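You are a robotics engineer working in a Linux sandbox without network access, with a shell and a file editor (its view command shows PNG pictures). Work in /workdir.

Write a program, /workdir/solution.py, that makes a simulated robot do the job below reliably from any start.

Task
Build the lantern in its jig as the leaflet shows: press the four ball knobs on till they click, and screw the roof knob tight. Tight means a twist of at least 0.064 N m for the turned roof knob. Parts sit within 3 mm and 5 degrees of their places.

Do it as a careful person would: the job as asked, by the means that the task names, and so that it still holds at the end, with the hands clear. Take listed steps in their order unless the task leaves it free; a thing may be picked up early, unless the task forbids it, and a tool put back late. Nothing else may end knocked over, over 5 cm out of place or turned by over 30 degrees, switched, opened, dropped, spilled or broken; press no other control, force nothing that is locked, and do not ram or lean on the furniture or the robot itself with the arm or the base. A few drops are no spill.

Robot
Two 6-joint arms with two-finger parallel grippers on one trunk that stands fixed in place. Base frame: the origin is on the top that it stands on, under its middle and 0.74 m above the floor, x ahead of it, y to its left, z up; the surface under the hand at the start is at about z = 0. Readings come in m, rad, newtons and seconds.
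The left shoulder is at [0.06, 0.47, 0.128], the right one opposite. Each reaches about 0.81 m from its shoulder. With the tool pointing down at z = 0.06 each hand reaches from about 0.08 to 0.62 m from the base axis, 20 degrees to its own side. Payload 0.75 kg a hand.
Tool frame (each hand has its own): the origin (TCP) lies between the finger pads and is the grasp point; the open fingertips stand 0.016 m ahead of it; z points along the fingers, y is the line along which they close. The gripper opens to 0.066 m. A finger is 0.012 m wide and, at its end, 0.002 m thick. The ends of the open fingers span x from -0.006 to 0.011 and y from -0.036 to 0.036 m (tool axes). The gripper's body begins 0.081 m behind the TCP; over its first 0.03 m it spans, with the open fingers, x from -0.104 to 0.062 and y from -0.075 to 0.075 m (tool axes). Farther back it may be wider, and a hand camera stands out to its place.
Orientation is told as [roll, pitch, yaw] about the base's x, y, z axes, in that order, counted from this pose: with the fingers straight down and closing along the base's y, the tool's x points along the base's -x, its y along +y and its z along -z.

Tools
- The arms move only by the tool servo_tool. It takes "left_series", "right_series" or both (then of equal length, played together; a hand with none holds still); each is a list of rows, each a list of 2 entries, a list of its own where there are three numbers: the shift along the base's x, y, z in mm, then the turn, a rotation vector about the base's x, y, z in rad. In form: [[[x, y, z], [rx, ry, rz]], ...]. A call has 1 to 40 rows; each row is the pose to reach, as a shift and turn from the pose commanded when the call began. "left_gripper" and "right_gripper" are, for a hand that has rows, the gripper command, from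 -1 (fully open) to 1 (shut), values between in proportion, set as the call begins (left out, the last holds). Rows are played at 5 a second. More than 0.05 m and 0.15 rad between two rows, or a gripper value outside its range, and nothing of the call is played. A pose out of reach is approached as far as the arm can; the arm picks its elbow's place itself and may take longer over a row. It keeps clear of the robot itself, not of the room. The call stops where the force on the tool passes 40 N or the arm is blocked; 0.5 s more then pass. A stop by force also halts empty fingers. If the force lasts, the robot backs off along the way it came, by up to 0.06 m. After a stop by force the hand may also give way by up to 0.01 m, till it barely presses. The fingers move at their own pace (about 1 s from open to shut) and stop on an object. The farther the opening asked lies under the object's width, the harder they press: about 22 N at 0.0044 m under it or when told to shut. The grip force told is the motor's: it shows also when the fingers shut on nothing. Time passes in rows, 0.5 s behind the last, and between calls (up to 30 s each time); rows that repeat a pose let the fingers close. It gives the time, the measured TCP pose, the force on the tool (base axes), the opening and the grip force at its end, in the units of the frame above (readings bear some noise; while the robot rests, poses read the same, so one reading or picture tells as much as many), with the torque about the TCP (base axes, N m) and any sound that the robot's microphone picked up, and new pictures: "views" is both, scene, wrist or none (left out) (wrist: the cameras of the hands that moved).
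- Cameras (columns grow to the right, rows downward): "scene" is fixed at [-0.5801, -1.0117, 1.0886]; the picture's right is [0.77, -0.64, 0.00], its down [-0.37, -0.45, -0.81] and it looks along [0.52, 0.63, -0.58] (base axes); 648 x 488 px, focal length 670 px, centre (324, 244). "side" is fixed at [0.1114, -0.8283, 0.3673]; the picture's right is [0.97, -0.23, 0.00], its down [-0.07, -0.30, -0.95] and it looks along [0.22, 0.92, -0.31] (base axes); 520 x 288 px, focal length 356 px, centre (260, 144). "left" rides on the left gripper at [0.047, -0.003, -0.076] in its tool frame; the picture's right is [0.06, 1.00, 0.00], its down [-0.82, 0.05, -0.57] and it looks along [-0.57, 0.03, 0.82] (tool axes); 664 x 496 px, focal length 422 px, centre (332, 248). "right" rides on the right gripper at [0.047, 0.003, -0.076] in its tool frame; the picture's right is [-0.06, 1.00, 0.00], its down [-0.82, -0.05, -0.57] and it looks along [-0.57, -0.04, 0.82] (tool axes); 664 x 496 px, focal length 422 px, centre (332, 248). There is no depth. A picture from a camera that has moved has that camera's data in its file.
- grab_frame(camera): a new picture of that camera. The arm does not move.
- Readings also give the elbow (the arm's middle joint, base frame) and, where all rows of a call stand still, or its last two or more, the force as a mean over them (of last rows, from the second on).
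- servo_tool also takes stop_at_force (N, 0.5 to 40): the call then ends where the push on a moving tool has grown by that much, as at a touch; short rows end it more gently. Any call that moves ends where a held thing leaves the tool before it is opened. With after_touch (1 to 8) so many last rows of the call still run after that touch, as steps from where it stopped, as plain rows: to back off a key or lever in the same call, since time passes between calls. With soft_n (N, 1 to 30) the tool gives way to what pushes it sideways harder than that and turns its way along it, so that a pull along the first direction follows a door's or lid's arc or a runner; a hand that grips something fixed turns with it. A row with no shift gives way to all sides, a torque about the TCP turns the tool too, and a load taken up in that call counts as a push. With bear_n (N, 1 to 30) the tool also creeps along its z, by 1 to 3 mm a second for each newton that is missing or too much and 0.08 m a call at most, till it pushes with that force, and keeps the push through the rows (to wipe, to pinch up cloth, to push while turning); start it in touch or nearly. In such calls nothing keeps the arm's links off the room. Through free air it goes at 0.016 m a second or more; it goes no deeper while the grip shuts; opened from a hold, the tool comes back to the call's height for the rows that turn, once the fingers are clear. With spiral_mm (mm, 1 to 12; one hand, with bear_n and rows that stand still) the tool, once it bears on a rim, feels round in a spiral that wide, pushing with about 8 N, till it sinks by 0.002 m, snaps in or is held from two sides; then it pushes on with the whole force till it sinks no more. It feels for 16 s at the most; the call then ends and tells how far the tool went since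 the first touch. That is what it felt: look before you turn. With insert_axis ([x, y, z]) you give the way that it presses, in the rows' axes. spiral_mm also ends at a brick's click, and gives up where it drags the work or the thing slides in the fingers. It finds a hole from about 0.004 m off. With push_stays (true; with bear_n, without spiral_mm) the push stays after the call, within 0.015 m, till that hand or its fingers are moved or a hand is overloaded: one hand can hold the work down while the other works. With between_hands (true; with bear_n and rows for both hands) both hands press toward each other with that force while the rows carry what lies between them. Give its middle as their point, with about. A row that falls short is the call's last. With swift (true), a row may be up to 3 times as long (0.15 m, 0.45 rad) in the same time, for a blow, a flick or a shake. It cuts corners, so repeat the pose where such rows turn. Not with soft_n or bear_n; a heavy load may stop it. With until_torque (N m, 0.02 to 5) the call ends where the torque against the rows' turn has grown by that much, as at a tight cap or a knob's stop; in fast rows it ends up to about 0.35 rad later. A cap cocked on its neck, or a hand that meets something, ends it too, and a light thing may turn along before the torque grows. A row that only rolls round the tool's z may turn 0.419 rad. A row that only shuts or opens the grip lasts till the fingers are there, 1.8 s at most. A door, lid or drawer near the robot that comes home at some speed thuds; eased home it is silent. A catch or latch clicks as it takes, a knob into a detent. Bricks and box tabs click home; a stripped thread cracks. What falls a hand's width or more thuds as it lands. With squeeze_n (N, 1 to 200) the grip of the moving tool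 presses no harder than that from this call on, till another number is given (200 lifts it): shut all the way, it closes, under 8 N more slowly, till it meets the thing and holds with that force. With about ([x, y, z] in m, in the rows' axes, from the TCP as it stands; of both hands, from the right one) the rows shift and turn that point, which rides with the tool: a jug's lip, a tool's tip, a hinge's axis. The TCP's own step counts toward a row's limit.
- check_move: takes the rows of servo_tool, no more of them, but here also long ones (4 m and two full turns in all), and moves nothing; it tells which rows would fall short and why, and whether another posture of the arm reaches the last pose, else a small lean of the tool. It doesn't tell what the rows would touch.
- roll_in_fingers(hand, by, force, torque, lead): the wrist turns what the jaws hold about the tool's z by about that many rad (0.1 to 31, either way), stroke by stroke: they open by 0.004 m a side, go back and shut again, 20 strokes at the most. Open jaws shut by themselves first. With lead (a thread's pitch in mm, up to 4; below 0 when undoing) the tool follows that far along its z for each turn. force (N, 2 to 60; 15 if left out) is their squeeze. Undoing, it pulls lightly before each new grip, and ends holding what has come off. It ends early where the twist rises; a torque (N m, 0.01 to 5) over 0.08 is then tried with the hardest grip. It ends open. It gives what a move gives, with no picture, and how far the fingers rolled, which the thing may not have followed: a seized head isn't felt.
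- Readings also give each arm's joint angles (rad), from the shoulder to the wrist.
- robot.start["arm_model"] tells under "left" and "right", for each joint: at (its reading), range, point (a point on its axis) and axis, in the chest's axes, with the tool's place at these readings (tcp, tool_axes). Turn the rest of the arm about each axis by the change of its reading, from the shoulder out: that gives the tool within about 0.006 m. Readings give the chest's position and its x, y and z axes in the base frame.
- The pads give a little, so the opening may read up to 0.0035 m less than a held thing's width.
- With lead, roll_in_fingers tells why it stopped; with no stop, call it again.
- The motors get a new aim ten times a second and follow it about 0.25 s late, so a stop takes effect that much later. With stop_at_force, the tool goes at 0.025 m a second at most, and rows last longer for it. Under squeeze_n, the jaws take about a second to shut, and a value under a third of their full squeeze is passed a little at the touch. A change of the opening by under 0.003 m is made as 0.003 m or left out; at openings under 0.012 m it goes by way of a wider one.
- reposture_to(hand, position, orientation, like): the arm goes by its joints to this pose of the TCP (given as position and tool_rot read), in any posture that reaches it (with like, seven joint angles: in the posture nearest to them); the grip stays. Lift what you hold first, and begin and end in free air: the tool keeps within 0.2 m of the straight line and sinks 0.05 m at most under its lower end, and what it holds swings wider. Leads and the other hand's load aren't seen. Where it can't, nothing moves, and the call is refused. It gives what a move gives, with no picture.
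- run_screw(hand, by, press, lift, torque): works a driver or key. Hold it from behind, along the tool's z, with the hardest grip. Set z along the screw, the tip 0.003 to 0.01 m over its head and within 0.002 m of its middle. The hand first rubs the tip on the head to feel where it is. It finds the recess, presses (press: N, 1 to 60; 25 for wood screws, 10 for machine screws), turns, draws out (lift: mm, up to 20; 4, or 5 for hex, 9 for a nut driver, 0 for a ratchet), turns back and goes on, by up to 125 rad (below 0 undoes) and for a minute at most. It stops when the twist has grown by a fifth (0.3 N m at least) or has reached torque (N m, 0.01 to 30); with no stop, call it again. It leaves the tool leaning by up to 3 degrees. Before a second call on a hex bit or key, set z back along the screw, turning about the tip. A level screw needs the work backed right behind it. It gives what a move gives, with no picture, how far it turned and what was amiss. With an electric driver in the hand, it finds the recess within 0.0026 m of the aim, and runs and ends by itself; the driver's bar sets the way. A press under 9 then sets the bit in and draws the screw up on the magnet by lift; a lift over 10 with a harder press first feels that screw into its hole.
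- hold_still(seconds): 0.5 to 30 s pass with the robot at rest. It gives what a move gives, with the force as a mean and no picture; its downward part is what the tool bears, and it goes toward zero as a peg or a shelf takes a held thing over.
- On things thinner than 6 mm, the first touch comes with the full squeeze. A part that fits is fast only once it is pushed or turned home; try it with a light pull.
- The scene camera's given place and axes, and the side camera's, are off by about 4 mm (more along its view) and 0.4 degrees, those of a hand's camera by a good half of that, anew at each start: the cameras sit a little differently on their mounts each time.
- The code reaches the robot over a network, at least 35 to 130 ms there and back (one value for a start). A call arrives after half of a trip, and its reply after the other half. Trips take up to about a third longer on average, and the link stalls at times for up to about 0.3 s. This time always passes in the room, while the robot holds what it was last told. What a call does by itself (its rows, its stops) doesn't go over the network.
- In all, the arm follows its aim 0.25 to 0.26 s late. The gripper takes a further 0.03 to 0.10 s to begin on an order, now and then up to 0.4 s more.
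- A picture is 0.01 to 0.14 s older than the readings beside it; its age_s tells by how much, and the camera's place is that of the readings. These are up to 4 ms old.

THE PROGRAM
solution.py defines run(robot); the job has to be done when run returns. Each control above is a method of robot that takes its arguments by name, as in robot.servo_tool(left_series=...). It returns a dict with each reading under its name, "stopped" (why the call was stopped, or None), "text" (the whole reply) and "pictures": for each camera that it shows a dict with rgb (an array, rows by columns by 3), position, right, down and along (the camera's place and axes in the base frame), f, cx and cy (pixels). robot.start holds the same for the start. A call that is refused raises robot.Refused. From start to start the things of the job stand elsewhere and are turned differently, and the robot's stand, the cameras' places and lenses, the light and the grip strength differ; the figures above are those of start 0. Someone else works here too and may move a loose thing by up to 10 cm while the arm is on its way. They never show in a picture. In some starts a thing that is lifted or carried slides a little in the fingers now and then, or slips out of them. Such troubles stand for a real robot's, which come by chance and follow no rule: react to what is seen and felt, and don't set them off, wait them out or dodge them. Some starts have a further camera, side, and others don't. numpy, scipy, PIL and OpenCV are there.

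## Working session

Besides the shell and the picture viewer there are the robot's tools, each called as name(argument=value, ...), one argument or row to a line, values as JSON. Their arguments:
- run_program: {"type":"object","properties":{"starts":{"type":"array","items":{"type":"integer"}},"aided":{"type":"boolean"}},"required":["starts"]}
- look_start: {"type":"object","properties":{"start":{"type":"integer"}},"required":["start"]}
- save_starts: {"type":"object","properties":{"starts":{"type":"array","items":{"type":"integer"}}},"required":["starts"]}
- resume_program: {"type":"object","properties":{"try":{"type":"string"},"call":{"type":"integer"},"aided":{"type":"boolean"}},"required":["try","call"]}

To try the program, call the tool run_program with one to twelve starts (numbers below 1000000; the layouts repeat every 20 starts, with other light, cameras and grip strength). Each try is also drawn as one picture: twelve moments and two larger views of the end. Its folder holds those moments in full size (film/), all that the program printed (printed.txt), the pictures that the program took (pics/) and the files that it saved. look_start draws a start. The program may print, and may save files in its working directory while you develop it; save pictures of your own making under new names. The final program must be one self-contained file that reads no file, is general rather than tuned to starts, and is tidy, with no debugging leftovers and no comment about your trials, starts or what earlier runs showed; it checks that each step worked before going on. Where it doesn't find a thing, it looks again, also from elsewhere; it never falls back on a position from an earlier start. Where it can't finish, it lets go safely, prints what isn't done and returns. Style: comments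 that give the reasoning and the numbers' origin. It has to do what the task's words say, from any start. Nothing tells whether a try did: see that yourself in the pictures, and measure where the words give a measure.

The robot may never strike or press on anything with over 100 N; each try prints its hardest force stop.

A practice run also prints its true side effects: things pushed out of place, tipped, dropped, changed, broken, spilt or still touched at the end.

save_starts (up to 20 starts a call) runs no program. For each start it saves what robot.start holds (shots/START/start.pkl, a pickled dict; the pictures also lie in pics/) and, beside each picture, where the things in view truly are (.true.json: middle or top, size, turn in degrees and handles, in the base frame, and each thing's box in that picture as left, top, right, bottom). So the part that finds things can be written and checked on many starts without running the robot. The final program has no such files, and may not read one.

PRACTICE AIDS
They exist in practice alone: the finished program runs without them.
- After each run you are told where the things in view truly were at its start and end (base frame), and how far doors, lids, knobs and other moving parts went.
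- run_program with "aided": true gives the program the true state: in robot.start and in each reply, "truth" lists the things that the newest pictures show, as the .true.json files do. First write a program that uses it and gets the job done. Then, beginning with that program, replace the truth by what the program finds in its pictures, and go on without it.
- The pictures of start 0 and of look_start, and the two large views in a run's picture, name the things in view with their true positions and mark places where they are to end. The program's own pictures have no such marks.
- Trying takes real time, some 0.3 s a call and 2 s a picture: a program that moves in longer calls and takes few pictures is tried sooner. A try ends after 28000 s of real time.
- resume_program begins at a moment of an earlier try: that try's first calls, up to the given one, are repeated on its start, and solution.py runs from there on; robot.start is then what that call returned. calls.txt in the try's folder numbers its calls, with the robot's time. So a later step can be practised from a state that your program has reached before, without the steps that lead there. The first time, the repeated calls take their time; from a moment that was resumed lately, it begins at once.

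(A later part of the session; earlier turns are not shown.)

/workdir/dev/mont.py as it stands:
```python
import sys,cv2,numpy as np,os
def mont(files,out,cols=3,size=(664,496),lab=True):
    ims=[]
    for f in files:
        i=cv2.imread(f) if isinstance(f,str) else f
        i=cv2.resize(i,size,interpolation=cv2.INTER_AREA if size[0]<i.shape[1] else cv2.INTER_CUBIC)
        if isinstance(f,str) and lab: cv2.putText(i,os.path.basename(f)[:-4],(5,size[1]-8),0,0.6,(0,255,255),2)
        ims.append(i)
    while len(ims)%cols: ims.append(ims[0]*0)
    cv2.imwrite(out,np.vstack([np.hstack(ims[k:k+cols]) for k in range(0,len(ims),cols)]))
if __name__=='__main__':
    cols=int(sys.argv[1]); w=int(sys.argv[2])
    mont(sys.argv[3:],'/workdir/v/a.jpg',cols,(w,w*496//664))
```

```bash
cd /workdir; awk -F/ '$1>=700 && $1<=840' runs/021_start123/log.txt | cut -c1-190 | head -90
```

```text
704/1479   locate roof knob [90] [74] marks [82] by [ 0.8 -0.7  0.0  0.0  0.0 -0.0]
705/1481   settle 0 [ 1.2  1.8 -2.5  0.2  0.0 -0.1]
707/1484   locate roof knob [84] [72] marks [0] by [ 0.3  0.2  0.0  0.0  0.0 -0.3]
707/1484   settle 0 [ 0.8  0.3 -0.5 -0.1  0.2 -0.3]
708/1486   gripped 27.1 [-1.0 -0.7  0.6 -0.1 -0.1  0.4]
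709/1488 DROP roof knob [175.0 -82.3  29.4]
711/1492 MISHAP the left arm stopped: the held thing left the tool
718/1508   measure roof knob [ 9 10 11] [43, 50] marks [81, 71] by [0.0 0.0 0.0 0.0 0.0 0.0] hand [0.0 0.0 0.0 0.0 0.0 0.0]
723/1521   measure roof knob [16 16 12] [37, 46] marks [65, 71] by [0.0 0.0 0.0 0.0 0.0 0.0] hand [0.0 0.0 0.0 0.0 0.0 0.0]
727/1534   measure roof knob [20 20 15] [20, 46] marks [74, 70] by [0.0 0.0 0.0 0.0 0.0 0.0] hand [0.0 0.0 0.0 0.0 0.0 0.0]
732/1546   measure roof knob [10 10 14] [45, 44] marks [80, 69] by [0.0 0.0 0.0 0.0 0.0 0.0] hand [0.0 0.0 0.0 0.0 0.0 0.0]
735/1554   measure roof knob [17 17 17] [38, 48] marks [83, 69] by [0.0 0.0 0.0 0.0 0.0 0.0] hand [0.0 0.0 0.0 0.0 0.0 0.0]
735/1554 MISHAP the roof knob is not seen in the fingers
739/1561   measure roof knob [14 17 16] [39, 46] marks [84, 70] by [0.0 0.0 0.0 0.0 0.0 0.0] hand [0.0 0.0 0.0 0.0 0.0 0.0]
742/1567   measure roof knob [ 9 10 10] [49, 44] marks [75, 69] by [0.0 0.0 0.0 0.0 0.0 0.0] hand [0.0 0.0 0.0 0.0 0.0 0.0]
746/1584   measure roof knob [18 19 17] [32, 44] marks [74, 64] by [0.0 0.0 0.0 0.0 0.0 0.0] hand [0.0 0.0 0.0 0.0 0.0 0.0]
749/1594   measure roof knob [13 13 14] [39, 45] marks [78, 63] by [0.0 0.0 0.0 0.0 0.0 0.0] hand [0.0 0.0 0.0 0.0 0.0 0.0]
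753/1607   measure roof knob [ 5  6 12] [46, 44] marks [74, 62] by [0.0 0.0 0.0 0.0 0.0 0.0] hand [0.0 0.0 0.0 0.0 0.0 0.0]
753/1607 MISHAP the roof knob is not seen in the fingers
757/1614   measure roof knob [ 7  8 12] [50, 44] marks [79, 73] by [0.0 0.0 0.0 0.0 0.0 0.0] hand [0.0 0.0 0.0 0.0 0.0 0.0]
761/1626   measure roof knob [13 14 15] [36, 46] marks [77, 72] by [0.0 0.0 0.0 0.0 0.0 0.0] hand [0.0 0.0 0.0 0.0 0.0 0.0]
765/1637   measure roof knob [16 17 18] [20, 45] marks [80, 72] by [0.0 0.0 0.0 0.0 0.0 0.0] hand [0.0 0.0 0.0 0.0 0.0 0.0]
770/1650   measure roof knob [ 9 13 11] [50, 44] marks [84, 71] by [0.0 0.0 0.0 0.0 0.0 0.0] hand [0.0 0.0 0.0 0.0 0.0 0.0]
774/1664   measure roof knob [18 13 14] [36, 45] marks [81, 70] by [0.0 0.0 0.0 0.0 0.0 0.0] hand [0.0 0.0 0.0 0.0 0.0 0.0]
774/1664 MISHAP the roof knob is not seen in the fingers
776/1667 FAIL the roof knob does not get into its place
779/1676 STOPPED stopped in row 8 (left hand): the force on the tool passed its limit at 45 N (the readings are from after the stop); the commanded pose is now the measured one
779/1676 TEXT ['stops so far: 1, the hardest at 45 N', 'stopped in row 8 (left hand): the force on the tool passed its limit at 45 N (the readings are from after the stop); the commanded pos
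780/1681 TEXT ['stops so far: 1, the hardest at 45 N']
780/1681 CHECKPOINT 17 cpu 142
781/1685 TEXT ['stops so far: 1, the hardest at 45 N']
782/1691 TEXT ['stops so far: 1, the hardest at 45 N']
783/1693 TEXT ['stops so far: 1, the hardest at 45 N']
784/1694 TEXT ['stops so far: 1, the hardest at 45 N']
784/1694   measure roof knob [16 24 71] [48, 53] marks [61, 58] by [  1.4   3.3 -14.5   0.4   1.5   0.1] hand [ 1.5  0.5 14.8 -1.4  0.5  0.4]
785/1699 TEXT ['stops so far: 1, the hardest at 45 N']
786/1704 TEXT ['stops so far: 1, the hardest at 45 N']
787/1707 TEXT ['stops so far: 1, the hardest at 45 N']
788/1708 TEXT ['stops so far: 1, the hardest at 45 N']
788/1708   measure roof knob [15 25 77] [44, 50] marks [63, 57] by [  1.5   3.3 -14.3   0.9   1.2   0.1] hand [ 1.5  0.5 14.6 -1.5 -0.1  0.4]
789/1711 TEXT ['stops so far: 1, the hardest at 45 N']
790/1713 TEXT ['stops so far: 1, the hardest at 45 N']
791/1714 TEXT ['stops so far: 1, the hardest at 45 N']
792/1716 TEXT ['stops so far: 1, the hardest at 45 N']
793/1718 TEXT ['stops so far: 1, the hardest at 45 N']
793/1718   settle 5 [-3.1  4.1  2.5  0.8  0.4  1.0]
794/1720 TEXT ['stops so far: 1, the hardest at 45 N']
795/1724 TEXT ['stops so far: 1, the hardest at 45 N']
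796/1726 TEXT ['stops so far: 1, the hardest at 45 N']
797/1727 TEXT ['stops so far: 1, the hardest at 45 N']
797/1727   measure roof knob [81 81 81] [51, 54] marks [62, 52] by [ 0.0  0.2 -0.2 -0.1  0.2  0.0] hand [ 1.5  0.5 14.7 -1.5  0.1  0.4]
798/1729 TEXT ['stops so far: 1, the hardest at 45 N']
799/1731 TEXT ['stops so far: 1, the hardest at 45 N']
800/1732 TEXT ['stops so far: 1, the hardest at 45 N']
801/1733 TEXT ['stops so far: 1, the hardest at 45 N']
802/1735 TEXT ['stops so far: 1, the hardest at 45 N']
803/1736 TEXT ['stops so far: 1, the hardest at 45 N']
804/1738 TEXT ['stops so far: 1, the hardest at 45 N']
805/1739 TEXT ['stops so far: 1, the hardest at 45 N']
806/1741 TEXT ['stops so far: 1, the hardest at 45 N']
807/1742 TEXT ['stops so far: 1, the hardest at 45 N']
808/1744 TEXT ['stops so far: 1, the hardest at 45 N']
809/1745 TEXT ['stops so far: 1, the hardest at 45 N']
809/1745   settle 12 [ 0.2 -0.4 -1.5  0.2  0.1 -0.3]
810/1746 TEXT ['stops so far: 1, the hardest at 45 N']
810/1746   peck 4.0 [0.8 0.7 4.9] [  0.1   6.5 -10.6   5.7   3.3   4.0]
811/1748 TEXT ['stops so far: 1, the hardest at 45 N']
811/1748   peck 7.0 [ 1.4 -0.3  1.4] [ -1.5  18.6 -18.1  11.5   6.2   6.0]
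812/1748 TEXT ['stops so far: 1, the hardest at 45 N']
812/1748   peck 10.0 [ 1.5 -0.3  1.3] [ -1.3  18.7 -17.8  11.4   5.9   6.1]
813/1750 TEXT ['stops so far: 1, the hardest at 45 N']
813/1750 MISHAP the roof knob has left the fingers
814/1752 TEXT ['stops so far: 1, the hardest at 45 N']
815/1754 TEXT ['stops so far: 1, the hardest at 45 N']
816/1756 TEXT ['stops so far: 1, the hardest at 45 N']
817/1760 TEXT ['stops so far: 1, the hardest at 45 N']
817/1760 SEARCH roof knob
818/1766 TEXT ['stops so far: 1, the hardest at 45 N']
819/1767 TEXT ['stops so far: 1, the hardest at 45 N']
819/1767   locate roof knob [19 89] [72] marks [58] by [ 0.8  0.7  8.0  1.2 -0.1  0.3]
819/1767 FETCH roof knob left lean 25 cost 0.5 [0.0 0.0 7.5] [323.7  60.7] [322.6  60.5]
820/1774 TEXT ['stops so far: 1, the hardest at 45 N']
821/1775 TEXT ['stops so far: 1, the hardest at 45 N']
821/1775   locate roof knob [84] [72] marks [49] by [-0.4 -0.5 -0.0 -0.6  0.3 -0.0]
822/1777 TEXT ['stops so far: 1, the hardest at 45 N']
822/1777   settle 0 [ 0.1 -0.0 -0.9 -0.2  0.1 -0.0]
823/1779 TEXT ['stops so far: 1, the hardest at 45 N']
824/1780 TEXT ['stops so far: 1, the hardest at 45 N']
824/1780   locate roof knob [81] [70] marks [48] by [-0.0 -0.0  0.0 -0.1  0.1 -0.0]
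825/1782 TEXT ['stops so far: 1, the hardest at 45 N']
```

```bash
cd /workdir; awk -F/ '$1>=495 && $1<=612' runs/021_start135/log.txt | cut -c1-190 | head -70; ls runs/021_start135/o | awk -F_ '$1>=530 && $1<=612' | tr '\n' ' '
```

```text
495/1056   locate ball knob [86] [36] marks [0] by [-0.1  0.1  0.1 -0.0 -0.0  0.0]
495/1056 TOP ball knob [ 242.6 -121.7   11.9] [ 4.6 -8.8 -1.2]
495/1056 FETCH ball knob right lean -50 cost 2.0 [0.0 0.0 8.5] [ 238.0 -112.9] [265.8 112.9]
498/1065   locate ball knob [72] [36] marks [67] by [ 0.5 -0.6  0.1  0.0 -0.0  0.0]
499/1067   settle 0 [-0.2  0.9  0.7  0.1 -0.2  0.0]
501/1069   locate ball knob [62] [36] marks [73] by [-0.3 -0.0 -0.4 -0.0  0.0 -0.1]
507/1079   settle 6 [-7.8  3.1 -0.7 -0.1  0.1  1.3]
508/1082   gripped 18.0 [16.9 -2.5  3.1  0.5 -0.3 -3.1]
509/1084 STOPPED stopped in row 6 (right hand): the held thing left the tool; the commanded pose is now the measured one
509/1084 TEXT ['stopped in row 6 (right hand): the held thing left the tool; the commanded pose is now the measured one']
509/1084 MISHAP the right arm stopped: stopped in row 6 (right hand): the held thing left the tool; the commanded pose is now the measured one
513/1093 SEARCH ball knob
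515/1097 LIES ball knob [ 239.0 -101.7    8.9] tilt 0
517/1101   locate ball knob [74] [36] marks [83] by [ 1.5 -2.2  3.5 -0.0 -0.2 -0.1]
521/1111   locate ball knob [80] [36] marks [75] by [-0.2  0.5 -0.1 -0.0  0.0  0.0]
525/1124   locate ball knob [71] [36] marks [76] by [ 0.3  0.0  0.1 -0.0 -0.0  0.0]
529/1132   locate ball knob [71] [36] marks [77] by [ 0.0 -0.2 -0.3  0.0 -0.0 -0.0]
531/1137   locate ball knob [78] [33] marks [68] by [-0.0  0.2  0.4  0.0  0.0  0.0]
531/1137 TOP ball knob [ 240.0 -103.4   12.0] [-9.8  1.2  1.4]
531/1137 FETCH ball knob left lean -35 cost 1.3 [0.0 0.0 8.5] [ 249.8 -104.6] [265.1 112.7]
535/1149   locate ball knob [87] [36] marks [75] by [-1.1  0.2  0.0 -0.0 -0.0  0.0]
536/1151   settle 0 [-1.6  0.3 -0.9 -0.0 -0.0 -0.2]
538/1153   locate ball knob [89] [36] marks [0] by [-0.1 -0.3 -0.1 -0.0  0.0  0.1]
540/1156   settle 2 [ 0.4 -0.4  0.5 -0.2 -0.7 -0.3]
541/1158   gripped 22.9 [ 0.2 -0.3  0.2  0.2  0.6  0.3]
548/1177   measure ball knob [95] [30, 29] marks [78, 87] by [-1.6  0.1 -0.6 -0.0 -0.2 -0.1] hand [-0.1  1.6  0.7  0.1 -0.0  0.2]
550/1183   measure ball knob [91] [24, 30] marks [83, 87] by [-1.7  0.1 -0.5 -0.0 -0.2 -0.1] hand [-0.0  1.6  0.7  0.1 -0.1  0.2]
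551/1184   settle 1 [-0.9 -0.1 -0.2 -0.2  0.1 -0.1]
556/1197   measure ball knob [81 83 82] [17, 29] marks [76, 87] by [ 0.0 -0.0 -0.1 -0.0  0.0  0.0] hand [-0.1  1.6  0.7  0.1 -0.1  0.2]
557/1198   settle 1 [-0.2  0.3 -1.4 -0.1 -0.0  0.2]
558/1199   peck 4.0 [ 0.1 -2.5  2.0] [  1.8  12.9  -1.4 -15.3  -1.1   4.6]
560/1202   measure ball knob [81 81 81] [18, 29] marks [78, 87] by [ 0.0 -0.0 -0.1  0.0  0.0  0.0] hand [-0.1  1.6  0.8  0.1 -0.1  0.2]
560/1202   settle 0 [-0.2  0.3 -0.9  0.0 -0.2  0.2]
561/1203   peck 4.0 [ 1.0 -2.9  1.9] [-0.3 15.1 -7.9 -7.0  0.5 -1.5]
563/1206   measure ball knob [85 85 85] [18, 29] marks [79, 88] by [ 0.0 -0.0 -0.1  0.0  0.0  0.0] hand [-0.1  1.6  0.9  0.1 -0.1  0.2]
563/1206   settle 0 [ 0.1  0.4  0.3 -0.2 -0.4  0.1]
564/1207   peck 4.0 [-0.2 -3.2  1.7] [  1.5   9.9  -0.4 -19.1  -4.6   9.2]
567/1214   measure ball knob [86 86 86] [22, 29] marks [74, 88] by [-0.0  0.0  0.1 -0.0  0.0 -0.0] hand [-0.1  1.6  0.8  0.1 -0.0  0.2]
569/1217   settle 2 [-0.1 -0.2  0.8 -0.1 -0.1  0.1]
570/1218   peck 4.0 [ 0.1 -1.2  1.8] [  2.2   8.7  -4.2 -10.8   3.5   2.5]
571/1219   peck 7.0 [ 0.8 -2.9  2.0] [  2.2  13.2  -8.5 -15.5   2.3  -2.6]
573/1222   measure ball knob [86 86 87] [22, 29] marks [72, 88] by [-0.0  0.0  0.1 -0.0  0.0 -0.0] hand [-0.1  1.6  0.7  0.1 -0.0  0.2]
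576/1226   settle 3 [ 0.4  0.4 -0.5  0.1 -0.2  0.3]
577/1227   peck 4.0 [-0.4 -2.1  1.9] [  1.6  10.5  -2.2 -11.9   0.4   2.2]
579/1229   measure ball knob [86 85 85] [22, 29] marks [72, 89] by [-0.0  0.0  0.0 -0.0  0.0 -0.0] hand [-0.0  1.6  0.7  0.1 -0.0  0.2]
580/1231   settle 1 [-0.2  0.3 -0.6  0.2 -0.4 -0.1]
581/1232   peck 4.0 [-0.3 -1.7  2.0] [  1.4   9.8  -1.9 -11.1   2.2   0.6]
586/1242   measure ball knob [85 84 84] [25, 29] marks [74, 88] by [-0.0 -0.0  0.2  0.0 -0.0  0.0] hand [ 0.1  1.6  0.6  0.1 -0.0  0.2]
586/1242   settle 0 [-0.4  0.1 -0.4  0.2 -0.5 -0.1]
587/1244   peck 4.0 [ 0.0 -2.7  2.2] [  0.1  11.6  -3.6 -14.0   0.0   2.6]
589/1246   measure ball knob [83 82 82] [24, 30] marks [76, 87] by [-0.0 -0.0  0.0 -0.0  0.0  0.0] hand [ 0.1  1.6  0.5  0.1 -0.0  0.2]
590/1248   settle 1 [ 0.3  0.3  0.4  0.0 -0.6  0.2]
591/1249   peck 4.0 [-0.1 -2.3  2.1] [-1.2 10.3 -7.9 -4.2  3.0 -1.9]
593/1252   measure ball knob [83 83 83] [24, 30] marks [76, 88] by [ 0.0  0.0  0.1 -0.0  0.0  0.0] hand [ 0.1  1.6  0.4  0.1 -0.0  0.2]
593/1252   settle 0 [ 0.3 -0.1  0.4  0.0 -0.5  0.3]
594/1253   peck 4.0 [ 0.3 -3.4  2.2] [ -1.0  13.5  -9.2 -11.3  -0.1  -2.4]
599/1265   measure ball knob [78 79 79] [19, 30] marks [81, 87] by [ 0.0 -0.0 -0.2  0.0 -0.0 -0.0] hand [-0.0  1.6  0.6  0.1 -0.0  0.2]
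601/1268   settle 2 [-0.1  0.2 -0.0  0.1 -0.3  0.3]
602/1269   peck 4.0 [ 0.2 -1.9  1.5] [  1.8  11.7  -4.3 -10.7   2.7   2.9]
604/1271   measure ball knob [81 81 81] [19, 30] marks [80, 87] by [ 0.0 -0.0 -0.1  0.0  0.0  0.0] hand [-0.0  1.6  0.7  0.1 -0.0  0.2]
605/1273   settle 1 [-0.4  0.4 -0.0 -0.0 -0.5  0.3]
606/1274   peck 4.0 [ 0.3 -2.5  1.6] [  0.3  10.3  -2.5 -11.5  -1.0  -1.0]
608/1277   measure ball knob [75 75 75] [19, 30] marks [82, 87] by [-0.0 -0.0 -0.1  0.0 -0.0  0.0] hand [-0.1  1.6  0.8  0.1 -0.1  0.2]
608/1277   settle 0 [-0.3  0.2  0.1  0.0 -0.5  0.4]
609/1278   peck 4.0 [ 0.5 -2.7  1.5] [  0.8  13.6  -6.5 -11.8   2.3  -0.0]
610/1280 MISHAP the ball knob does not go in
0531_r_locate.jpg 0535_l_locate.jpg 0538_l_locate.jpg 0548_l_measure.jpg 0548_r_measure.jpg 0550_l_measure.jpg 0550_r_measure.jpg 0556_l_measure.jpg 0556_r_measure.jpg 0560_l_measure.jpg 0560_r_measure.jpg 0563_l_measure.jpg 0563_r_measure.jpg 0567_l_measure.jpg 0567_r_measure.jpg 0573_l_measure.jpg 0573_r_measure.jpg 0579_l_measure.jpg 0579_r_measure.jpg 0586_l_measure.jpg 0586_r_measure.jpg 0589_l_measure.jpg 0589_r_measure.jpg 0593_l_measure.jpg 0593_r_measure.jpg 0599_l_measure.jpg 0599_r_measure.jpg 0604_l_measure.jpg 0604_r_measure.jpg 0608_l_measure.jpg 0608_r_measure.jpg 
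```

```bash
cd /workdir; export OMP_NUM_THREADS=1; d=runs/021_start135/o; python3 dev/mont.py 3 520 $d/0531_r_locate.jpg $d/0548_l_measure.jpg $d/0548_r_measure.jpg $d/0550_r_measure.jpg $d/0567_r_measure.jpg $d/0586_r_measure.jpg; cat src/j_joints.py; cat src/i_rig.py
```

```text
# ---------------------------------------------------------------- the lantern

# seat(): the pose of the part that goes there, from its mates as they stand now. spots: where on
# the part it enters. depth: mm from first touch to seat; over: mm above first touch at which it
# is clear of everything. tolerance: for the aim.
Joint = collections.namedtuple("Joint", "name seat mates spots depth over tolerance")


def assembly(world):
    """The leaflet's steps 2 to 8, each as its parts and their joints. Step 1, the base, is in the jig."""
    base, frame, roof = world.base, world.frame, world.roof

    def aim(*degrees):
        return spread((0.45, 0.45, 1.7), degrees)       # the joints have about half a millimetre of play

    def socket(corner):
        return base.T @ offset(*corner * PITCH, BASE_TOP)

    def dowel(post):
        return apply(post.T, (POST_LENGTH + 15) * MM * EZ)

    def grooves(one, other):
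        ends = []
        for post, facing in (one, other), (other, one):
            mouths = apply(post.T @ spin(2, np.pi / 4), circle(8.5, POST_LENGTH, count=4) * MM)
            ends.append(mouths[norm(mouths - dowel(facing)).argmin()])
        along = ends[1] - ends[0]
        return pose(np.mean(ends, 0) - POST_LENGTH * MM * EZ) @ spin(2, np.arctan2(along[1], along[0]))

    def on_dowels():
        tops = apply(inverse(base.T), [dowel(post) for post in posts])
        twist = np.mean([a * y - b * x for (a, b), (x, y, _) in zip(CORNERS, tops)]) / (2 * PITCH * MM)
        return base.T @ offset(*tops.mean(0)[:2] / MM, BASE_TOP + POST_LENGTH) @ spin(2, twist)

    def on_dowel(post):
        return pose(dowel(post) - (15 - FRAME_THICKNESS) * MM * EZ)

    middle = np.zeros((1, 3))
    yield [world.candle], [Joint("well", lambda: base.T @ offset(z=19), [base], circle(24, 0, count=4) * MM,
                                 7, 25, aim(1, 1, 5))]
    yield world.posts, [Joint(f"socket {k}", functools.partial(socket, corner), [base], middle - 14 * MM * EZ,
                              14, 25, aim(0.8, 0.8, 0.8)) for k, corner in enumerate(CORNERS)]
    posts = sorted(world.posts, key=lambda post: post.joint)
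    sides = [[posts[k - 1], posts[k]] for k in range(4)]
    yield world.panels, [Joint(f"side {k}", functools.partial(grooves, *side), side, np.array([-EX, EX]) * 48 * MM,
                               POST_LENGTH, 33, aim(0.8, 0.8, 0.35)) for k, side in enumerate(sides)]
    yield [frame], [Joint("dowels", on_dowels, posts, rectangle(PITCH, PITCH, 0) * MM,
                          20, 20, aim(0.8, 0.8, 0.35))]
    yield world.balls, [Joint(f"dowel {k}", functools.partial(on_dowel, post), [post], middle,
                              10, 20, aim(1.5, 1.5, 5)) for k, post in enumerate(posts)]
    yield [roof], [Joint("opening", lambda: frame.T @ offset(z=2), [frame], rectangle(39, 39, 0) * MM,
                         8, 25, aim(1, 1, 0.5))]
    # The knob slips over the stud's tip by 2.3 mm; from there on it has to be turned.
    yield [world.knob], [Joint("stud", lambda: roof.T @ offset(z=STUD_TOP - 2.3), [roof], middle,
                               2.3, 20, aim(1, 1, 5))]


# ---------------------------------------------------------------- moving and looking

class Trouble(Exception):
    """A step did not work; the text says what was seen or felt."""


def eased(count):
    """Shares of the way for each row, with a gentle start and end."""
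    speeds = np.minimum(np.minimum(np.arange(1, count + 1), np.arange(count, 0, -1)), 3)
    return np.cumsum(speeds) / speeds.sum()


def opening(arm, width):
    return {arm.name + "_gripper": float(np.clip(1 - 2 * width / OPEN, -1, 1))}


class Rig:
    def __init__(self, robot):
        self.robot = robot
        self.world = World(robot.start)
        self.random = np.random.default_rng(1)
        self.sounds = ""

    def play(self, paths, **options):
        """Sends each arm's commanded poses as one call."""
        for arm, poses in paths.items():
            steps = [difference(T, arm.command) for T in poses]
            options[arm.name + "_series"] = [[(s[:3] / MM).tolist(), s[3:].tolist()] for s in steps]
        try:
            reply = self.robot.servo_tool(**options)
        except self.robot.Refused as refusal:
            raise Trouble(f"a move was refused: {refusal}") from refusal
        self.sounds += f" {reply.get('heard') or ''}"
        for arm in self.world.arms:
            arm.read(reply)
        for arm, poses in paths.items():
            arm.command = poses[-1]
            if reply["stopped"]:
                arm.lose_command()
        return reply

    def follow(self, arm, postures, torques=0.0, **options):
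        """Through these true postures. Each joint is led by its friction while it moves, and that
        lead is taken off in the last row, so that the arm does not creep on."""
        headings = np.clip(np.diff(np.r_[[arm.q], postures], axis=0) / 1.5e-3, -1, 1)
        headings[-1] = np.clip((postures[-1] - np.r_[[arm.q], postures][-4:][0]) / 1.5e-3, -1, 1)
        rests = np.array([arm.rest_for(q) for q in postures]) + torques / STIFFNESS
        led = rests + LEAD * headings
        poses = [arm.command]
        for T in arm.chain.tool(np.r_[led, led[-1:], rests[-1:]]):
            way = difference(T, poses[-1])
            count = 1 + int(max(norm(way[:3]) / 0.049, norm(way[3:]) / 0.145))
            poses += [nudged(poses[-1], way * (k + 1) / count) for k in range(count)]
        poses = np.array(poses[1:])
        for part in np.array_split(poses, 1 + (len(poses) - 1) // 40):
            reply = self.play({arm: part}, **options)
            if reply["stopped"]:
                raise Trouble(f"the {arm.name} arm stopped: {reply['stopped']}")
        return reply

    def travel(self, arm, goal, then=(), **options):
        """Round all that is known. The other arm draws back if it is in the way, also of the
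        postures that are to follow."""
        postures = np.array([goal, *then])
        space = Space(self.world, arm)
        crowded = space.other_gap(space.spheres(postures)).min() < MARGIN
        route = None if crowded else space.route(goal, self.random, tries=12)
        if route is None:
            if not self.draw_back(self.world.other(arm)):
                self.draw_back(arm)
                self.draw_back(self.world.other(arm))
            route = Space(self.world, arm).route(goal, self.random)
        self.drive(arm, route, **options)

    def draw_back(self, arm):
        """To a folded posture over the arm's own foot, pointing ahead."""
        goal = np.r_[np.array([0, -120, 105, 0, 90]) * DEG, np.clip(arm.q[5], -2, 2)]
        route = Space(self.world, arm).route(goal, self.random) if norm(goal - arm.q) > 0.1 else []
        self.drive(arm, route or [])
        return route is not None

    def drive(self, arm, route, **options):
        if route is None:
            raise Trouble(f"no free way for the {arm.name} arm")
        for q in route:
            count = int(np.ceil(rows_needed(arm, arm.q, q))) + 2
            self.follow(arm, arm.q + np.outer(eased(count), q - arm.q), **options)
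            arm.learn_lag(q - arm.q)

    def glide(self, arm, T, step=12 * MM, **options):
        """In a straight line to a true pose."""
        start = arm.T
        way = difference(T, start)
        count = 2 + int(max(norm(way[:3]) / step, norm(way[3:]) / 0.1))
        return self.follow(arm, arm.joints(np.array([nudged(start, way * share) for share in eased(count)])), **options)

    def settle(self, arm, T, point, tolerance, tries=10):
        """Brings a point of the tool frame, and the tool's turn, to within the tolerances of T.
        Every joint that is moved lands about 1 mrad off, so as few as possible are."""
        subsets = np.array(list(itertools.product((0, 1), repeat=6)))[1:]
        for attempt in range(tries + 1):
            here = arm.T @ pose(point)
            error = difference(T @ pose(point), here) / tolerance
            if abs(error).max() < 1 or attempt == tries:
                note('  settle', attempt, error * tolerance / spread(1, 1))  #dev
                return abs(error).max() < 1
            J = arm.chain.jacobian(arm.q, here[:3, 3]) / tolerance[:, None] * subsets[:, None]
            steps = np.linalg.solve(J.swapaxes(1, 2) @ J + np.eye(6) / 0.1**2, (error @ J)[..., None])
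            left = error - (J @ steps)[..., 0]
            step = steps[np.argmin((left**4).sum(1) + 0.04 * subsets.sum(1)), :, 0]
            goal = arm.q + step
            self.follow(arm, np.linspace(arm.q, goal, 2 + int(abs(step).max() / 0.01))[1:])
            if VERBOSE: note('   step', error * tolerance / spread(1, 1), step * 1e3, (goal - arm.q) * 1e3)  #dev
            arm.trim = np.clip(arm.trim + 0.6 * (goal - arm.q), -1.2 * BAND, 1.2 * BAND)

    def look(self, *arms):
        reply = self.play({arm: [arm.command] for arm in arms}, views="wrist")
        fit = self.world.orient({arm.name: reply["pictures"][arm.name] for arm in arms})
        for view in fit.views:
            self.world.clutter.carve(view, fit.hidden)
        return fit

    def grip(self, arm, width, **options):
        """The fingers take up to a second, and may start half a second late."""
        rows = 4 + int(5 * abs(width - arm.width) / OPEN)
        return self.play({arm: [arm.command] * rows}, **opening(arm, width), **options)

    def view_from(self, arm, points, weights, distances, elevations, liking=None):
        """Takes the arm to where its camera sees these points well."""
        for q in vantages(self.world, arm, points, weights, distances, elevations, self.random, liking):
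            if norm(q - arm.q) < 0.01 and arm.width > OPEN - 4 * MM:
                return True
            route = Space(self.world, arm).route(q, self.random, tries=40)
            if route:
                self.drive(arm, route[:-1])
                self.drive(arm, route[-1:], **opening(arm, OPEN))
                return True
        return False
VERBOSE = False  #dev
```

View /workdir/v/a.jpg

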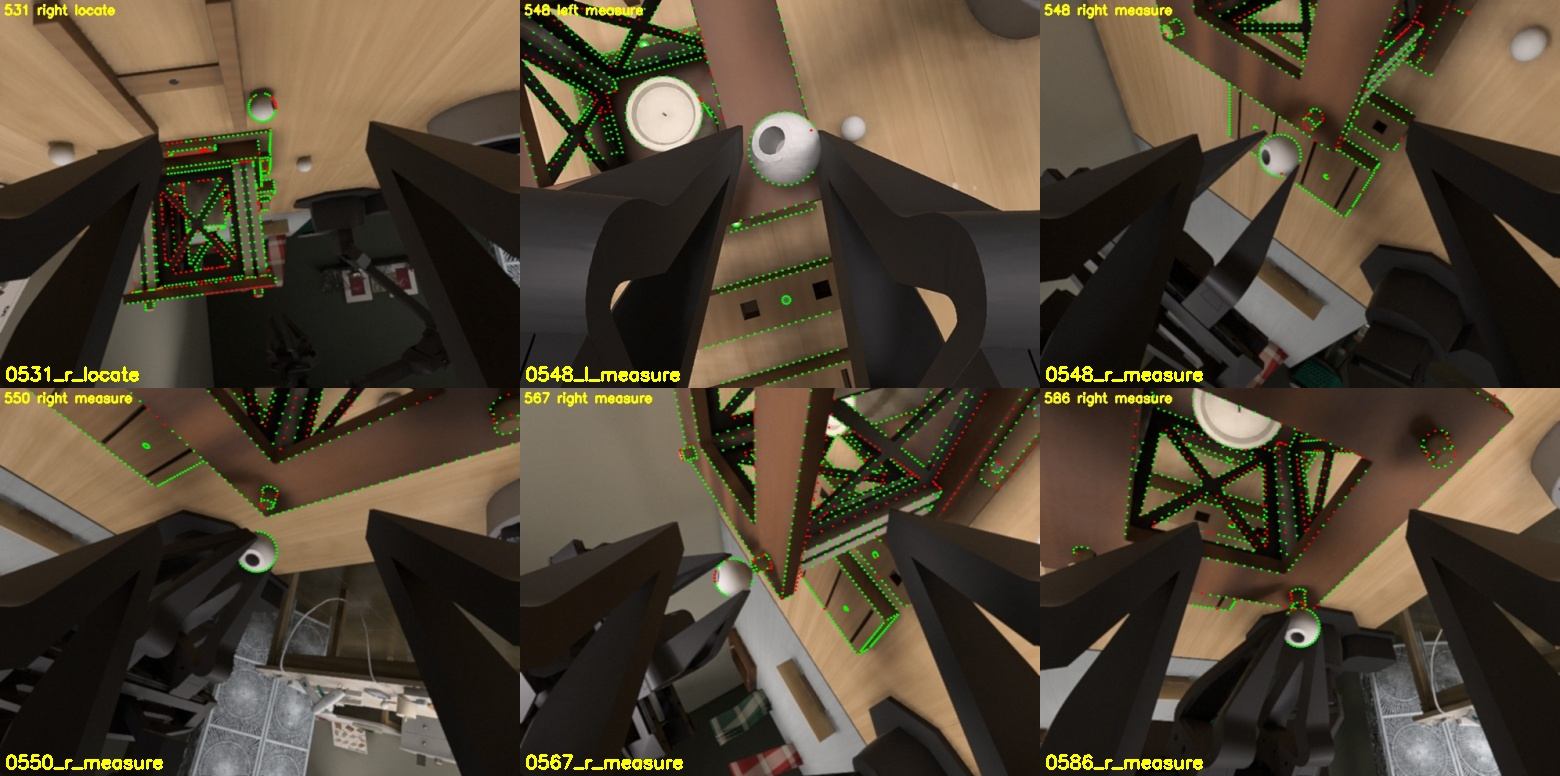

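```bash
cd /workdir; export OMP_NUM_THREADS=1; cat src/g_find.py | sed -n 120,231p; cat dev/harness.py | head -120
```

```text
        for part in kinds:
            height, usual, yaws = PATCHES[part.name]
            spot = view.on_level(middle, height)
            depth = (spot - view.T[:3, 3]) @ view.T[:3, 2]
            size = area * (depth / view.f)**2 * depth / norm(spot - view.T[:3, 3])
            if depth < 0.7 and 0.35 < size / usual < 2.4 and not hidden(view.T[:3, 3], spot[None], view.camera.arm)[0]:
                sigma = spread(np.array([1, 1, 0]) * 0.2 * np.sqrt(usual) / MM, (0, 0, 4 * (len(yaws) - 1)))
                for yaw in yaws:
                    T, score, shown = try_part(view, hidden, part, pose(spot * (1, 1, 0)) @ spin(2, yaw * DEG), sigma)
                    if shown > 0.65:
                        yield score, part.name, T


def take_stock(world, view, hidden):
    """Drops the loose parts that are no longer where they were, and adopts missing ones that show."""
    for part in world.parts:
        if part.loose and view.inside(view.project(part.middle)) and norm(part.middle - view.T[:3, 3]) < 0.5:
            _, score, shown = try_part(view, hidden, part, part.T, STANDING)
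            if shown > 0.8 and score < 0.3:
                note('gone', part.name, part.T[:2, 3] / MM, score)  #dev
                part.found = False
    kinds = {part.name: part for part in world.parts if not part.found and part.name in PATCHES}
    for score, name, T in sorted(sightings(world, view, hidden, kinds.values()), key=lambda s: -s[0]):
        part = next((p for p in world.parts if p.name == name and not p.found), None)
        if score > 0.45: note('sight', name, T[:2, 3] / MM, '%.2f' % score)  #dev
        if part and score > 0.58 and Space(world).gap(moved(T, part.shape.filling)) > -5 * MM:
            part.lay(T, STANDING)
            part.found = True
            world.clutter.clear([part])


# How a part may come to rest after a fall: its tilt, and the turn after which it looks the same (degrees).
RESTING = {"candle": [(0, 1), (90, 180)], "post": [(0, 90), (90, 360)], "frame": [(0, 90)],
           "panel": [(0, 180), (16, 360), (32, 360), (90, 180)], "ball knob": [(0, 1)],
           "roof": [(0, 90)], "roof knob": [(0, 1), (95, 360)]}
FALLEN = spread(4, 6)


def stray_edges(world, view, hidden):
    """For twelve directions: how far each pixel is from such an edge, of those that nothing known explains."""
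    slopes = [cv2.Sobel(np.sqrt(view.smooth), cv2.CV_32F, *order) * 100 for order in ((1, 0), (0, 1))]
    edges = cv2.Canny(*np.int16(slopes), 60, 150, L2gradient=True)
    for outline in Fit(world.belief, hidden).trace([(view, body) for body in world.bodies]):
        along = outline.normals[:, None, ::-1] * [(7, -7), (-7, 7)]
        cv2.polylines(edges, np.int32((outline.pixels[:, None] + along).round()), False, 0, 3)
    normals = np.angle(((slopes[0] + 1j * slopes[1])**2).sum(-1)) / 2
    return np.array([cv2.distanceTransform(np.uint8((edges == 0) | (abs(wrap(normals - way, np.pi)) > 18 * DEG)),
                                           cv2.DIST_L2, 3) for way in np.arange(12) * np.pi / 12])


def resting_places(world, view, hidden, part, near):
    """The poses within 0.3 m of a point that put the part on its own colour and on most stray edges."""
    shape, eye = part.shape, view.T[:3, 3]
    blur = 2.5 + 25 * shape.radius      # pixels; what the steps in turn and height may be off by
    pale, bright = view.tones
    tall = [p for p in world.parts if p.found and p not in (world.base, world.frame)] + [world.leaflet]
    colour = bright < 0.6 if part.name in ("frame", "panel") else (pale > 0.12) & (bright > 0.25)
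    colour = np.pad(blank(colour, view, tall + world.others + view.camera.arm.fingers), 1)
    nearness = np.pad(np.exp(-(stray_edges(world, view, hidden) / blur)**2), ((0, 0), (1, 1), (1, 1)))
    size = np.array(view.rgb.shape[1::-1])
    pixels = grid(np.arange(0, size[0], blur), np.arange(0, size[1], blur), 0).reshape(-1, 3)[:, :2]

    def at(points):
        columns, rows = np.moveaxis(np.clip(view.project(points) + 1.5, 0, size + 1).astype(int), -1, 0)
        return rows, columns

    # It lies on the bench, on the station, whose tops are all 12 to 26 mm high, or on the lantern.
    levels, rated = [2, 22] + [BASE_TOP + POST_LENGTH + FRAME_THICKNESS] * world.posts[0].done, []
    for level, (tilt, period) in itertools.product(levels, RESTING[part.name]):
        lying = spin(0, tilt * DEG) @ pose(-shape.centre)
        everywhere = view.on_level(pixels, level * MM - apply(lying, shape.corners)[:, 2].min())
        everywhere = everywhere[(norm((everywhere - near)[:, :2]) < 0.3) & (norm(everywhere - eye) < 0.6)]
        for T in spin(2, np.arange(0, period, 7.5) * DEG) @ lying:
            spots, misses = everywhere, np.zeros(len(everywhere))
            inner = apply(T, shape.filling[::1 + len(shape.filling) // 12, :3])
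            for point in inner:
                misses += (1 - colour[at(spots + point)]) / len(inner)
                spots, misses = spots[misses < 0.45], misses[misses < 0.45]
            if len(spots):
                middle = np.median(spots, 0)
                seen_from = apply(inverse(T), eye - middle)
                edges = shape.edges_from(seen_from)
                edges = edges[~shape.hides(seen_from, edges[:, 0])]
                edges = edges[::1 + len(edges) // 60]
                points, along = apply(T, edges[:, 0]), edges[:, 1] @ T[:3, :3].T
                across, down = (view.project(middle + points + MM * along) - view.project(middle + points)).T
                ways = np.round(np.arctan2(across, -down) * 12 / np.pi).astype(int) % 12
                scores = nearness[(ways, *at(spots[:, None] + points))].mean(1)
                rated.append((scores.max(), shifted(T, spots[scores.argmax()])))
    best = []
    for _, T in sorted(rated, key=lambda pair: -pair[0]):
        if len(best) < 12 and sum((abs(difference(T, other)) < spread(30, 12)).all() for other in best) < 2:
            best.append(T)
    return best


def fallen_poses(world, view, hidden, part, near):
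    """Those resting places that hold up when fitted, and lie in nothing else; best first."""
    fits = [try_part(view, hidden, part, T, FALLEN) for T in resting_places(world, view, hidden, part, near)]
    rated = sorted([(score * min(1, shown / 0.7), T) for T, score, shown in fits], key=lambda pair: -pair[0])
    return [T for score, T in rated if score > 0.68 and Space(world).gap(moved(T, part.shape.filling * (1, 1, 1, 0.5))) > -6 * MM]


def dark_spot(view, middle, radius, least):
    """The pixel within this radius of a point that is darker than all round it by that share, or None."""
    bright, size = view.tones[1], int(radius * view.f / norm(middle - view.T[:3, 3]))
    disc = cv2.circle(np.zeros(bright.shape, np.uint8), view.project(middle).round().astype(int).tolist(), size, 1, -1)
    brush = cv2.getStructuringElement(cv2.MORPH_ELLIPSE, (size // 2 * 2 + 3,) * 2)
    depth = 1 - bright / np.maximum(cv2.morphologyEx(bright * disc, cv2.MORPH_CLOSE, brush), bright)
    if depth.max() < least:
        return None
    return np.mean(np.nonzero(depth > depth.max() / 2), 1)[::-1]
"""Development harness: builds the program from src/, logs calls, saves overlays."""
import glob,sys,types,pickle,time,os,re
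import numpy as np, cv2
def load():
    m=types.ModuleType('sol'); sys.modules['sol']=m
    for f in sorted(glob.glob('/workdir/src/[a-z]_*.py')): exec(compile(open(f).read(),f,'exec'),m.__dict__)
    return m
class Logged:
    def __init__(s,robot):
        s._r=robot; s.start=robot.start; s.Refused=robot.Refused; s.n=0; s.f=open('calls.pkl','wb'); s.clock=robot.start['clock']; s.log=open('log.txt','w',buffering=1)
        s.dump('start',{},robot.start)
    def dump(s,name,k,r):
        r=dict(r); r['pictures']={c:{**p,'rgb':cv2.imencode('.jpg',p['rgb'],[1,96,cv2.IMWRITE_JPEG_SAMPLING_FACTOR,cv2.IMWRITE_JPEG_SAMPLING_FACTOR_444])[1]} for c,p in r.get('pictures',{}).items()}
        pickle.dump((name,k,r),s.f); s.f.flush()
    def say(s,*a): print('%d/%.0f'%(s.n,s.clock),*a,file=s.log)
    def __getattr__(s,name):
        def f(**k):
            r=getattr(s._r,name)(**k); s.n+=1; s.clock=r.get('clock',s.clock); s.dump(name,k,r)
            if r.get('stopped'): s.say('STOPPED',r['stopped'])
            extra=[l for l in r['text'].splitlines() if not re.match(r'(clock|left|right|chest)',l)]
            if extra: s.say('TEXT',extra)
            return r
        return f
def calls(d):
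    f=open(f'/workdir/runs/{d}/calls.pkl','rb')
    while True:
        try: n,k,r=pickle.load(f)
        except Exception: return
        for p in r['pictures'].values(): p['rgb']=cv2.imdecode(p['rgb'],1)
        yield n,k,r
def draw(view,outlines,text):
    im=view.rgb[...,::-1].copy()
    for l in outlines:
        if l.view is view:
            ok=(abs(l.misses)<1)&(l.trust>.25) if hasattr(l,'found') else np.ones(len(l))
            for p,k in zip(l.pixels,ok): cv2.circle(im,tuple(np.int32(p*16)),11,(0,255,0) if k else (0,0,255),-1,cv2.LINE_AA,4)
    cv2.putText(im,str(text),(5,18),0,0.55,(0,255,255),2); return im
def setup(robot):
    S=load(); R=Logged(robot); np.set_printoptions(suppress=True,precision=1,floatmode='fixed',linewidth=200); os.makedirs('o',exist_ok=True)
    S.note=R.say
    def snap(tag,fit,extra=()):
        for v in fit.views: cv2.imwrite('o/%04d_%s_%s.jpg'%(R.n,v.camera.name[0],tag),draw(v,list(v.marks)+fit.outlines+list(extra),'%d %s %s'%(R.n,v.camera.name,tag)))
    S.snap=snap
    def checkpoint(rig,k):
        r=rig.robot; rig.robot=None; pickle.dump((R.n,rig),open('ck%s.pkl'%k,'wb')); rig.robot=r; R.say('CHECKPOINT',k,'cpu %.0f'%time.process_time())
    S.checkpoint=checkpoint
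    return S,R
def restore(R,d,k):
    n,rig=pickle.load(open(f'/workdir/runs/{d}/ck{k}.pkl','rb')); rig.robot=R; R.n=n; open('first','w').write(str(n))
    for a in rig.world.arms: a.read(R.start)
    return rig
class Done(BaseException): pass
class Replay:
    """Feeds recorded replies to the program, whatever it asks for."""
    class Refused(Exception): pass
    def __init__(s,d,first,stop=10**9):
        s.it=calls(d); s.start=next(s.it)[2]; s.stop=stop
        s.n=int(open(f'/workdir/runs/{d}/first').read()) if os.path.exists(f'/workdir/runs/{d}/first') else 0
        while s.n<first: s.last=next(s.it)[2]; s.n+=1
    def __getattr__(s,name):
        def f(**k):
            if s.n>=s.stop: raise Done
            try: _,s.args,s.last=next(s.it)
            except StopIteration: raise Done
            s.n+=1; return s.last
        return f
def replay(d,k,stop=10**9,ckdir=None,quiet=False,keep=None):
    """Runs the steps from checkpoint k on recorded replies; gives S, rig, robot, and the frames' locals at the stop."""
    S=load(); np.set_printoptions(suppress=True,precision=1,floatmode='fixed',linewidth=200)
    if k:
        n,rig=pickle.load(open(f'/workdir/runs/{ckdir or d}/ck{k}.pkl','rb')); R=rig.robot=Replay(d,n,stop)
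    else:
        R=Replay(d,0,stop); rig=S.Builder(R)
    if not quiet: S.note=lambda *a:print(R.n,*a)
    os.makedirs('/workdir/v/o',exist_ok=True)
    def snap(tag,fit,extra=()):
        S.last_fit=fit
        if keep is not None: keep.append((R.n,tag,*pickle.loads(pickle.dumps((rig.world,fit.views)))))
        for v in fit.views: cv2.imwrite('/workdir/v/o/%04d_%s_%s.jpg'%(R.n,v.camera.name[0],tag),draw(v,list(v.marks)+fit.outlines+list(extra),'%d %s %s'%(R.n,v.camera.name,tag)))
    S.snap=snap; L={}
    try:
        for step in [rig.find_station,rig.find_parts,rig.assemble,rig.screw,rig.square_up][min(k,2):]: step()
    except BaseException as e:
        import traceback
        if not isinstance(e,Done): traceback.print_exc()
        tb=e.__traceback__
        while tb: L[tb.tb_frame.f_code.co_name]=tb.tb_frame.f_locals; tb=tb.tb_next
    return S,rig,R,L
```

```bash
cd /workdir; export OMP_NUM_THREADS=1; d=runs/021_start135/o; python3 dev/mont.py 3 600 $(ls $d/051[5-9]* $d/052* $d/053[0-8]* | tail -6); cat src/f_world.py | sed -n 1,75p
```

```text
# ---------------------------------------------------------------- the bench

class Part(Body):
    def __init__(self, belief, name, shape, mass, T=None, sigma=spread(0, 0)):
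        super().__init__(belief, name, shape, pose() if T is None else T, sigma)
        self.mass = mass
        self.found = T is not None
        self.firm = self.found          # in a rack or built in, so nobody pushes it about
        self.joint = None               # name of the joint that it has entered
        self.source = None              # where it was picked up

    @property
    def built(self):
        return self.joint is not None

    @property
    def done(self):
        return self.built and self.firm

    @property
    def loose(self):
        return self.found and not (self.firm or self.built or self.arm) and self.name in PATCHES


def block_body(belief, name, position, *blocks):
    shape = Shape()
    for block in blocks:
        shape.block(*block, edges=False)
    return Body(belief, name, shape, pose(position), spread(0, 0))


class Clutter:
    """Whatever stands on the bench without a model, as columns. Each starts out at full height
    and is cut off where a picture shows bare bench through it."""
    STEP, RISE, LEVELS = 6 * MM, 20 * MM, 10

    def __init__(self):
        self.cells = grid(np.arange(0, 0.7, self.STEP), np.arange(-0.7, 0.6, self.STEP), self.RISE / 2)
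        self.levels = np.full(self.cells.shape[:2], self.LEVELS)
        self.looks = np.zeros_like(self.levels)         # pictures that showed the column's foot
        self.distances = None

    def carve(self, view, hidden):
        pale, bright = view.tones
        # The bench's grain changes the brightness by under 7 % from pixel to pixel; edges do more.
        edges = cv2.morphologyEx(np.log(bright), cv2.MORPH_GRADIENT, np.ones((3, 3)))
        bare = (abs(pale) < 0.2) & (bright > 0.3) & (edges < 0.07)
        room = cv2.distanceTransform(bare.astype(np.uint8), cv2.DIST_L2, 3) / view.f
        for level in range(self.LEVELS):
            standing = self.levels > level
            standing[standing] = view.inside(view.project(self.cells[standing] + level * self.RISE * EZ))
            points = self.cells[standing] + level * self.RISE * EZ
            columns, rows = view.project(points).round().astype(int).T
            clear = room[rows, columns] * norm(points - view.T[:3, 3]) > 0.8 * self.STEP
            self.levels[standing] = np.where(clear, level, self.levels[standing])
            if level == 0:
                standing[standing] = ~clear
                self.looks[standing] += ~hidden(view.T[:3, 3], points[~clear], view.camera.arm)
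        # Thin lines are the joints between the bench's planks.
        self.levels *= cv2.morphologyEx(np.uint8(self.levels > 0), cv2.MORPH_OPEN, np.ones((3, 3)))
        self.distances = None

    def clear(self, bodies):
        """Takes out what these bodies account for, with the ground between them."""
        corners = np.vstack([apply(body.T, body.shape.corners) for body in bodies])
        hull = cv2.convexHull(((corners - self.cells[0, 0])[:, 1::-1] / self.STEP).round().astype(np.int32))
        ground = cv2.fillConvexPoly(np.zeros(self.levels.shape, np.uint8), hull, 1)
        self.levels[cv2.polylines(ground, [hull], True, 1, 5) > 0] = 0
        self.distances = None

    def gap(self, spheres):
        """The narrowest gap of each set of spheres."""
        points = spheres[..., :3].reshape(-1, 3)
```

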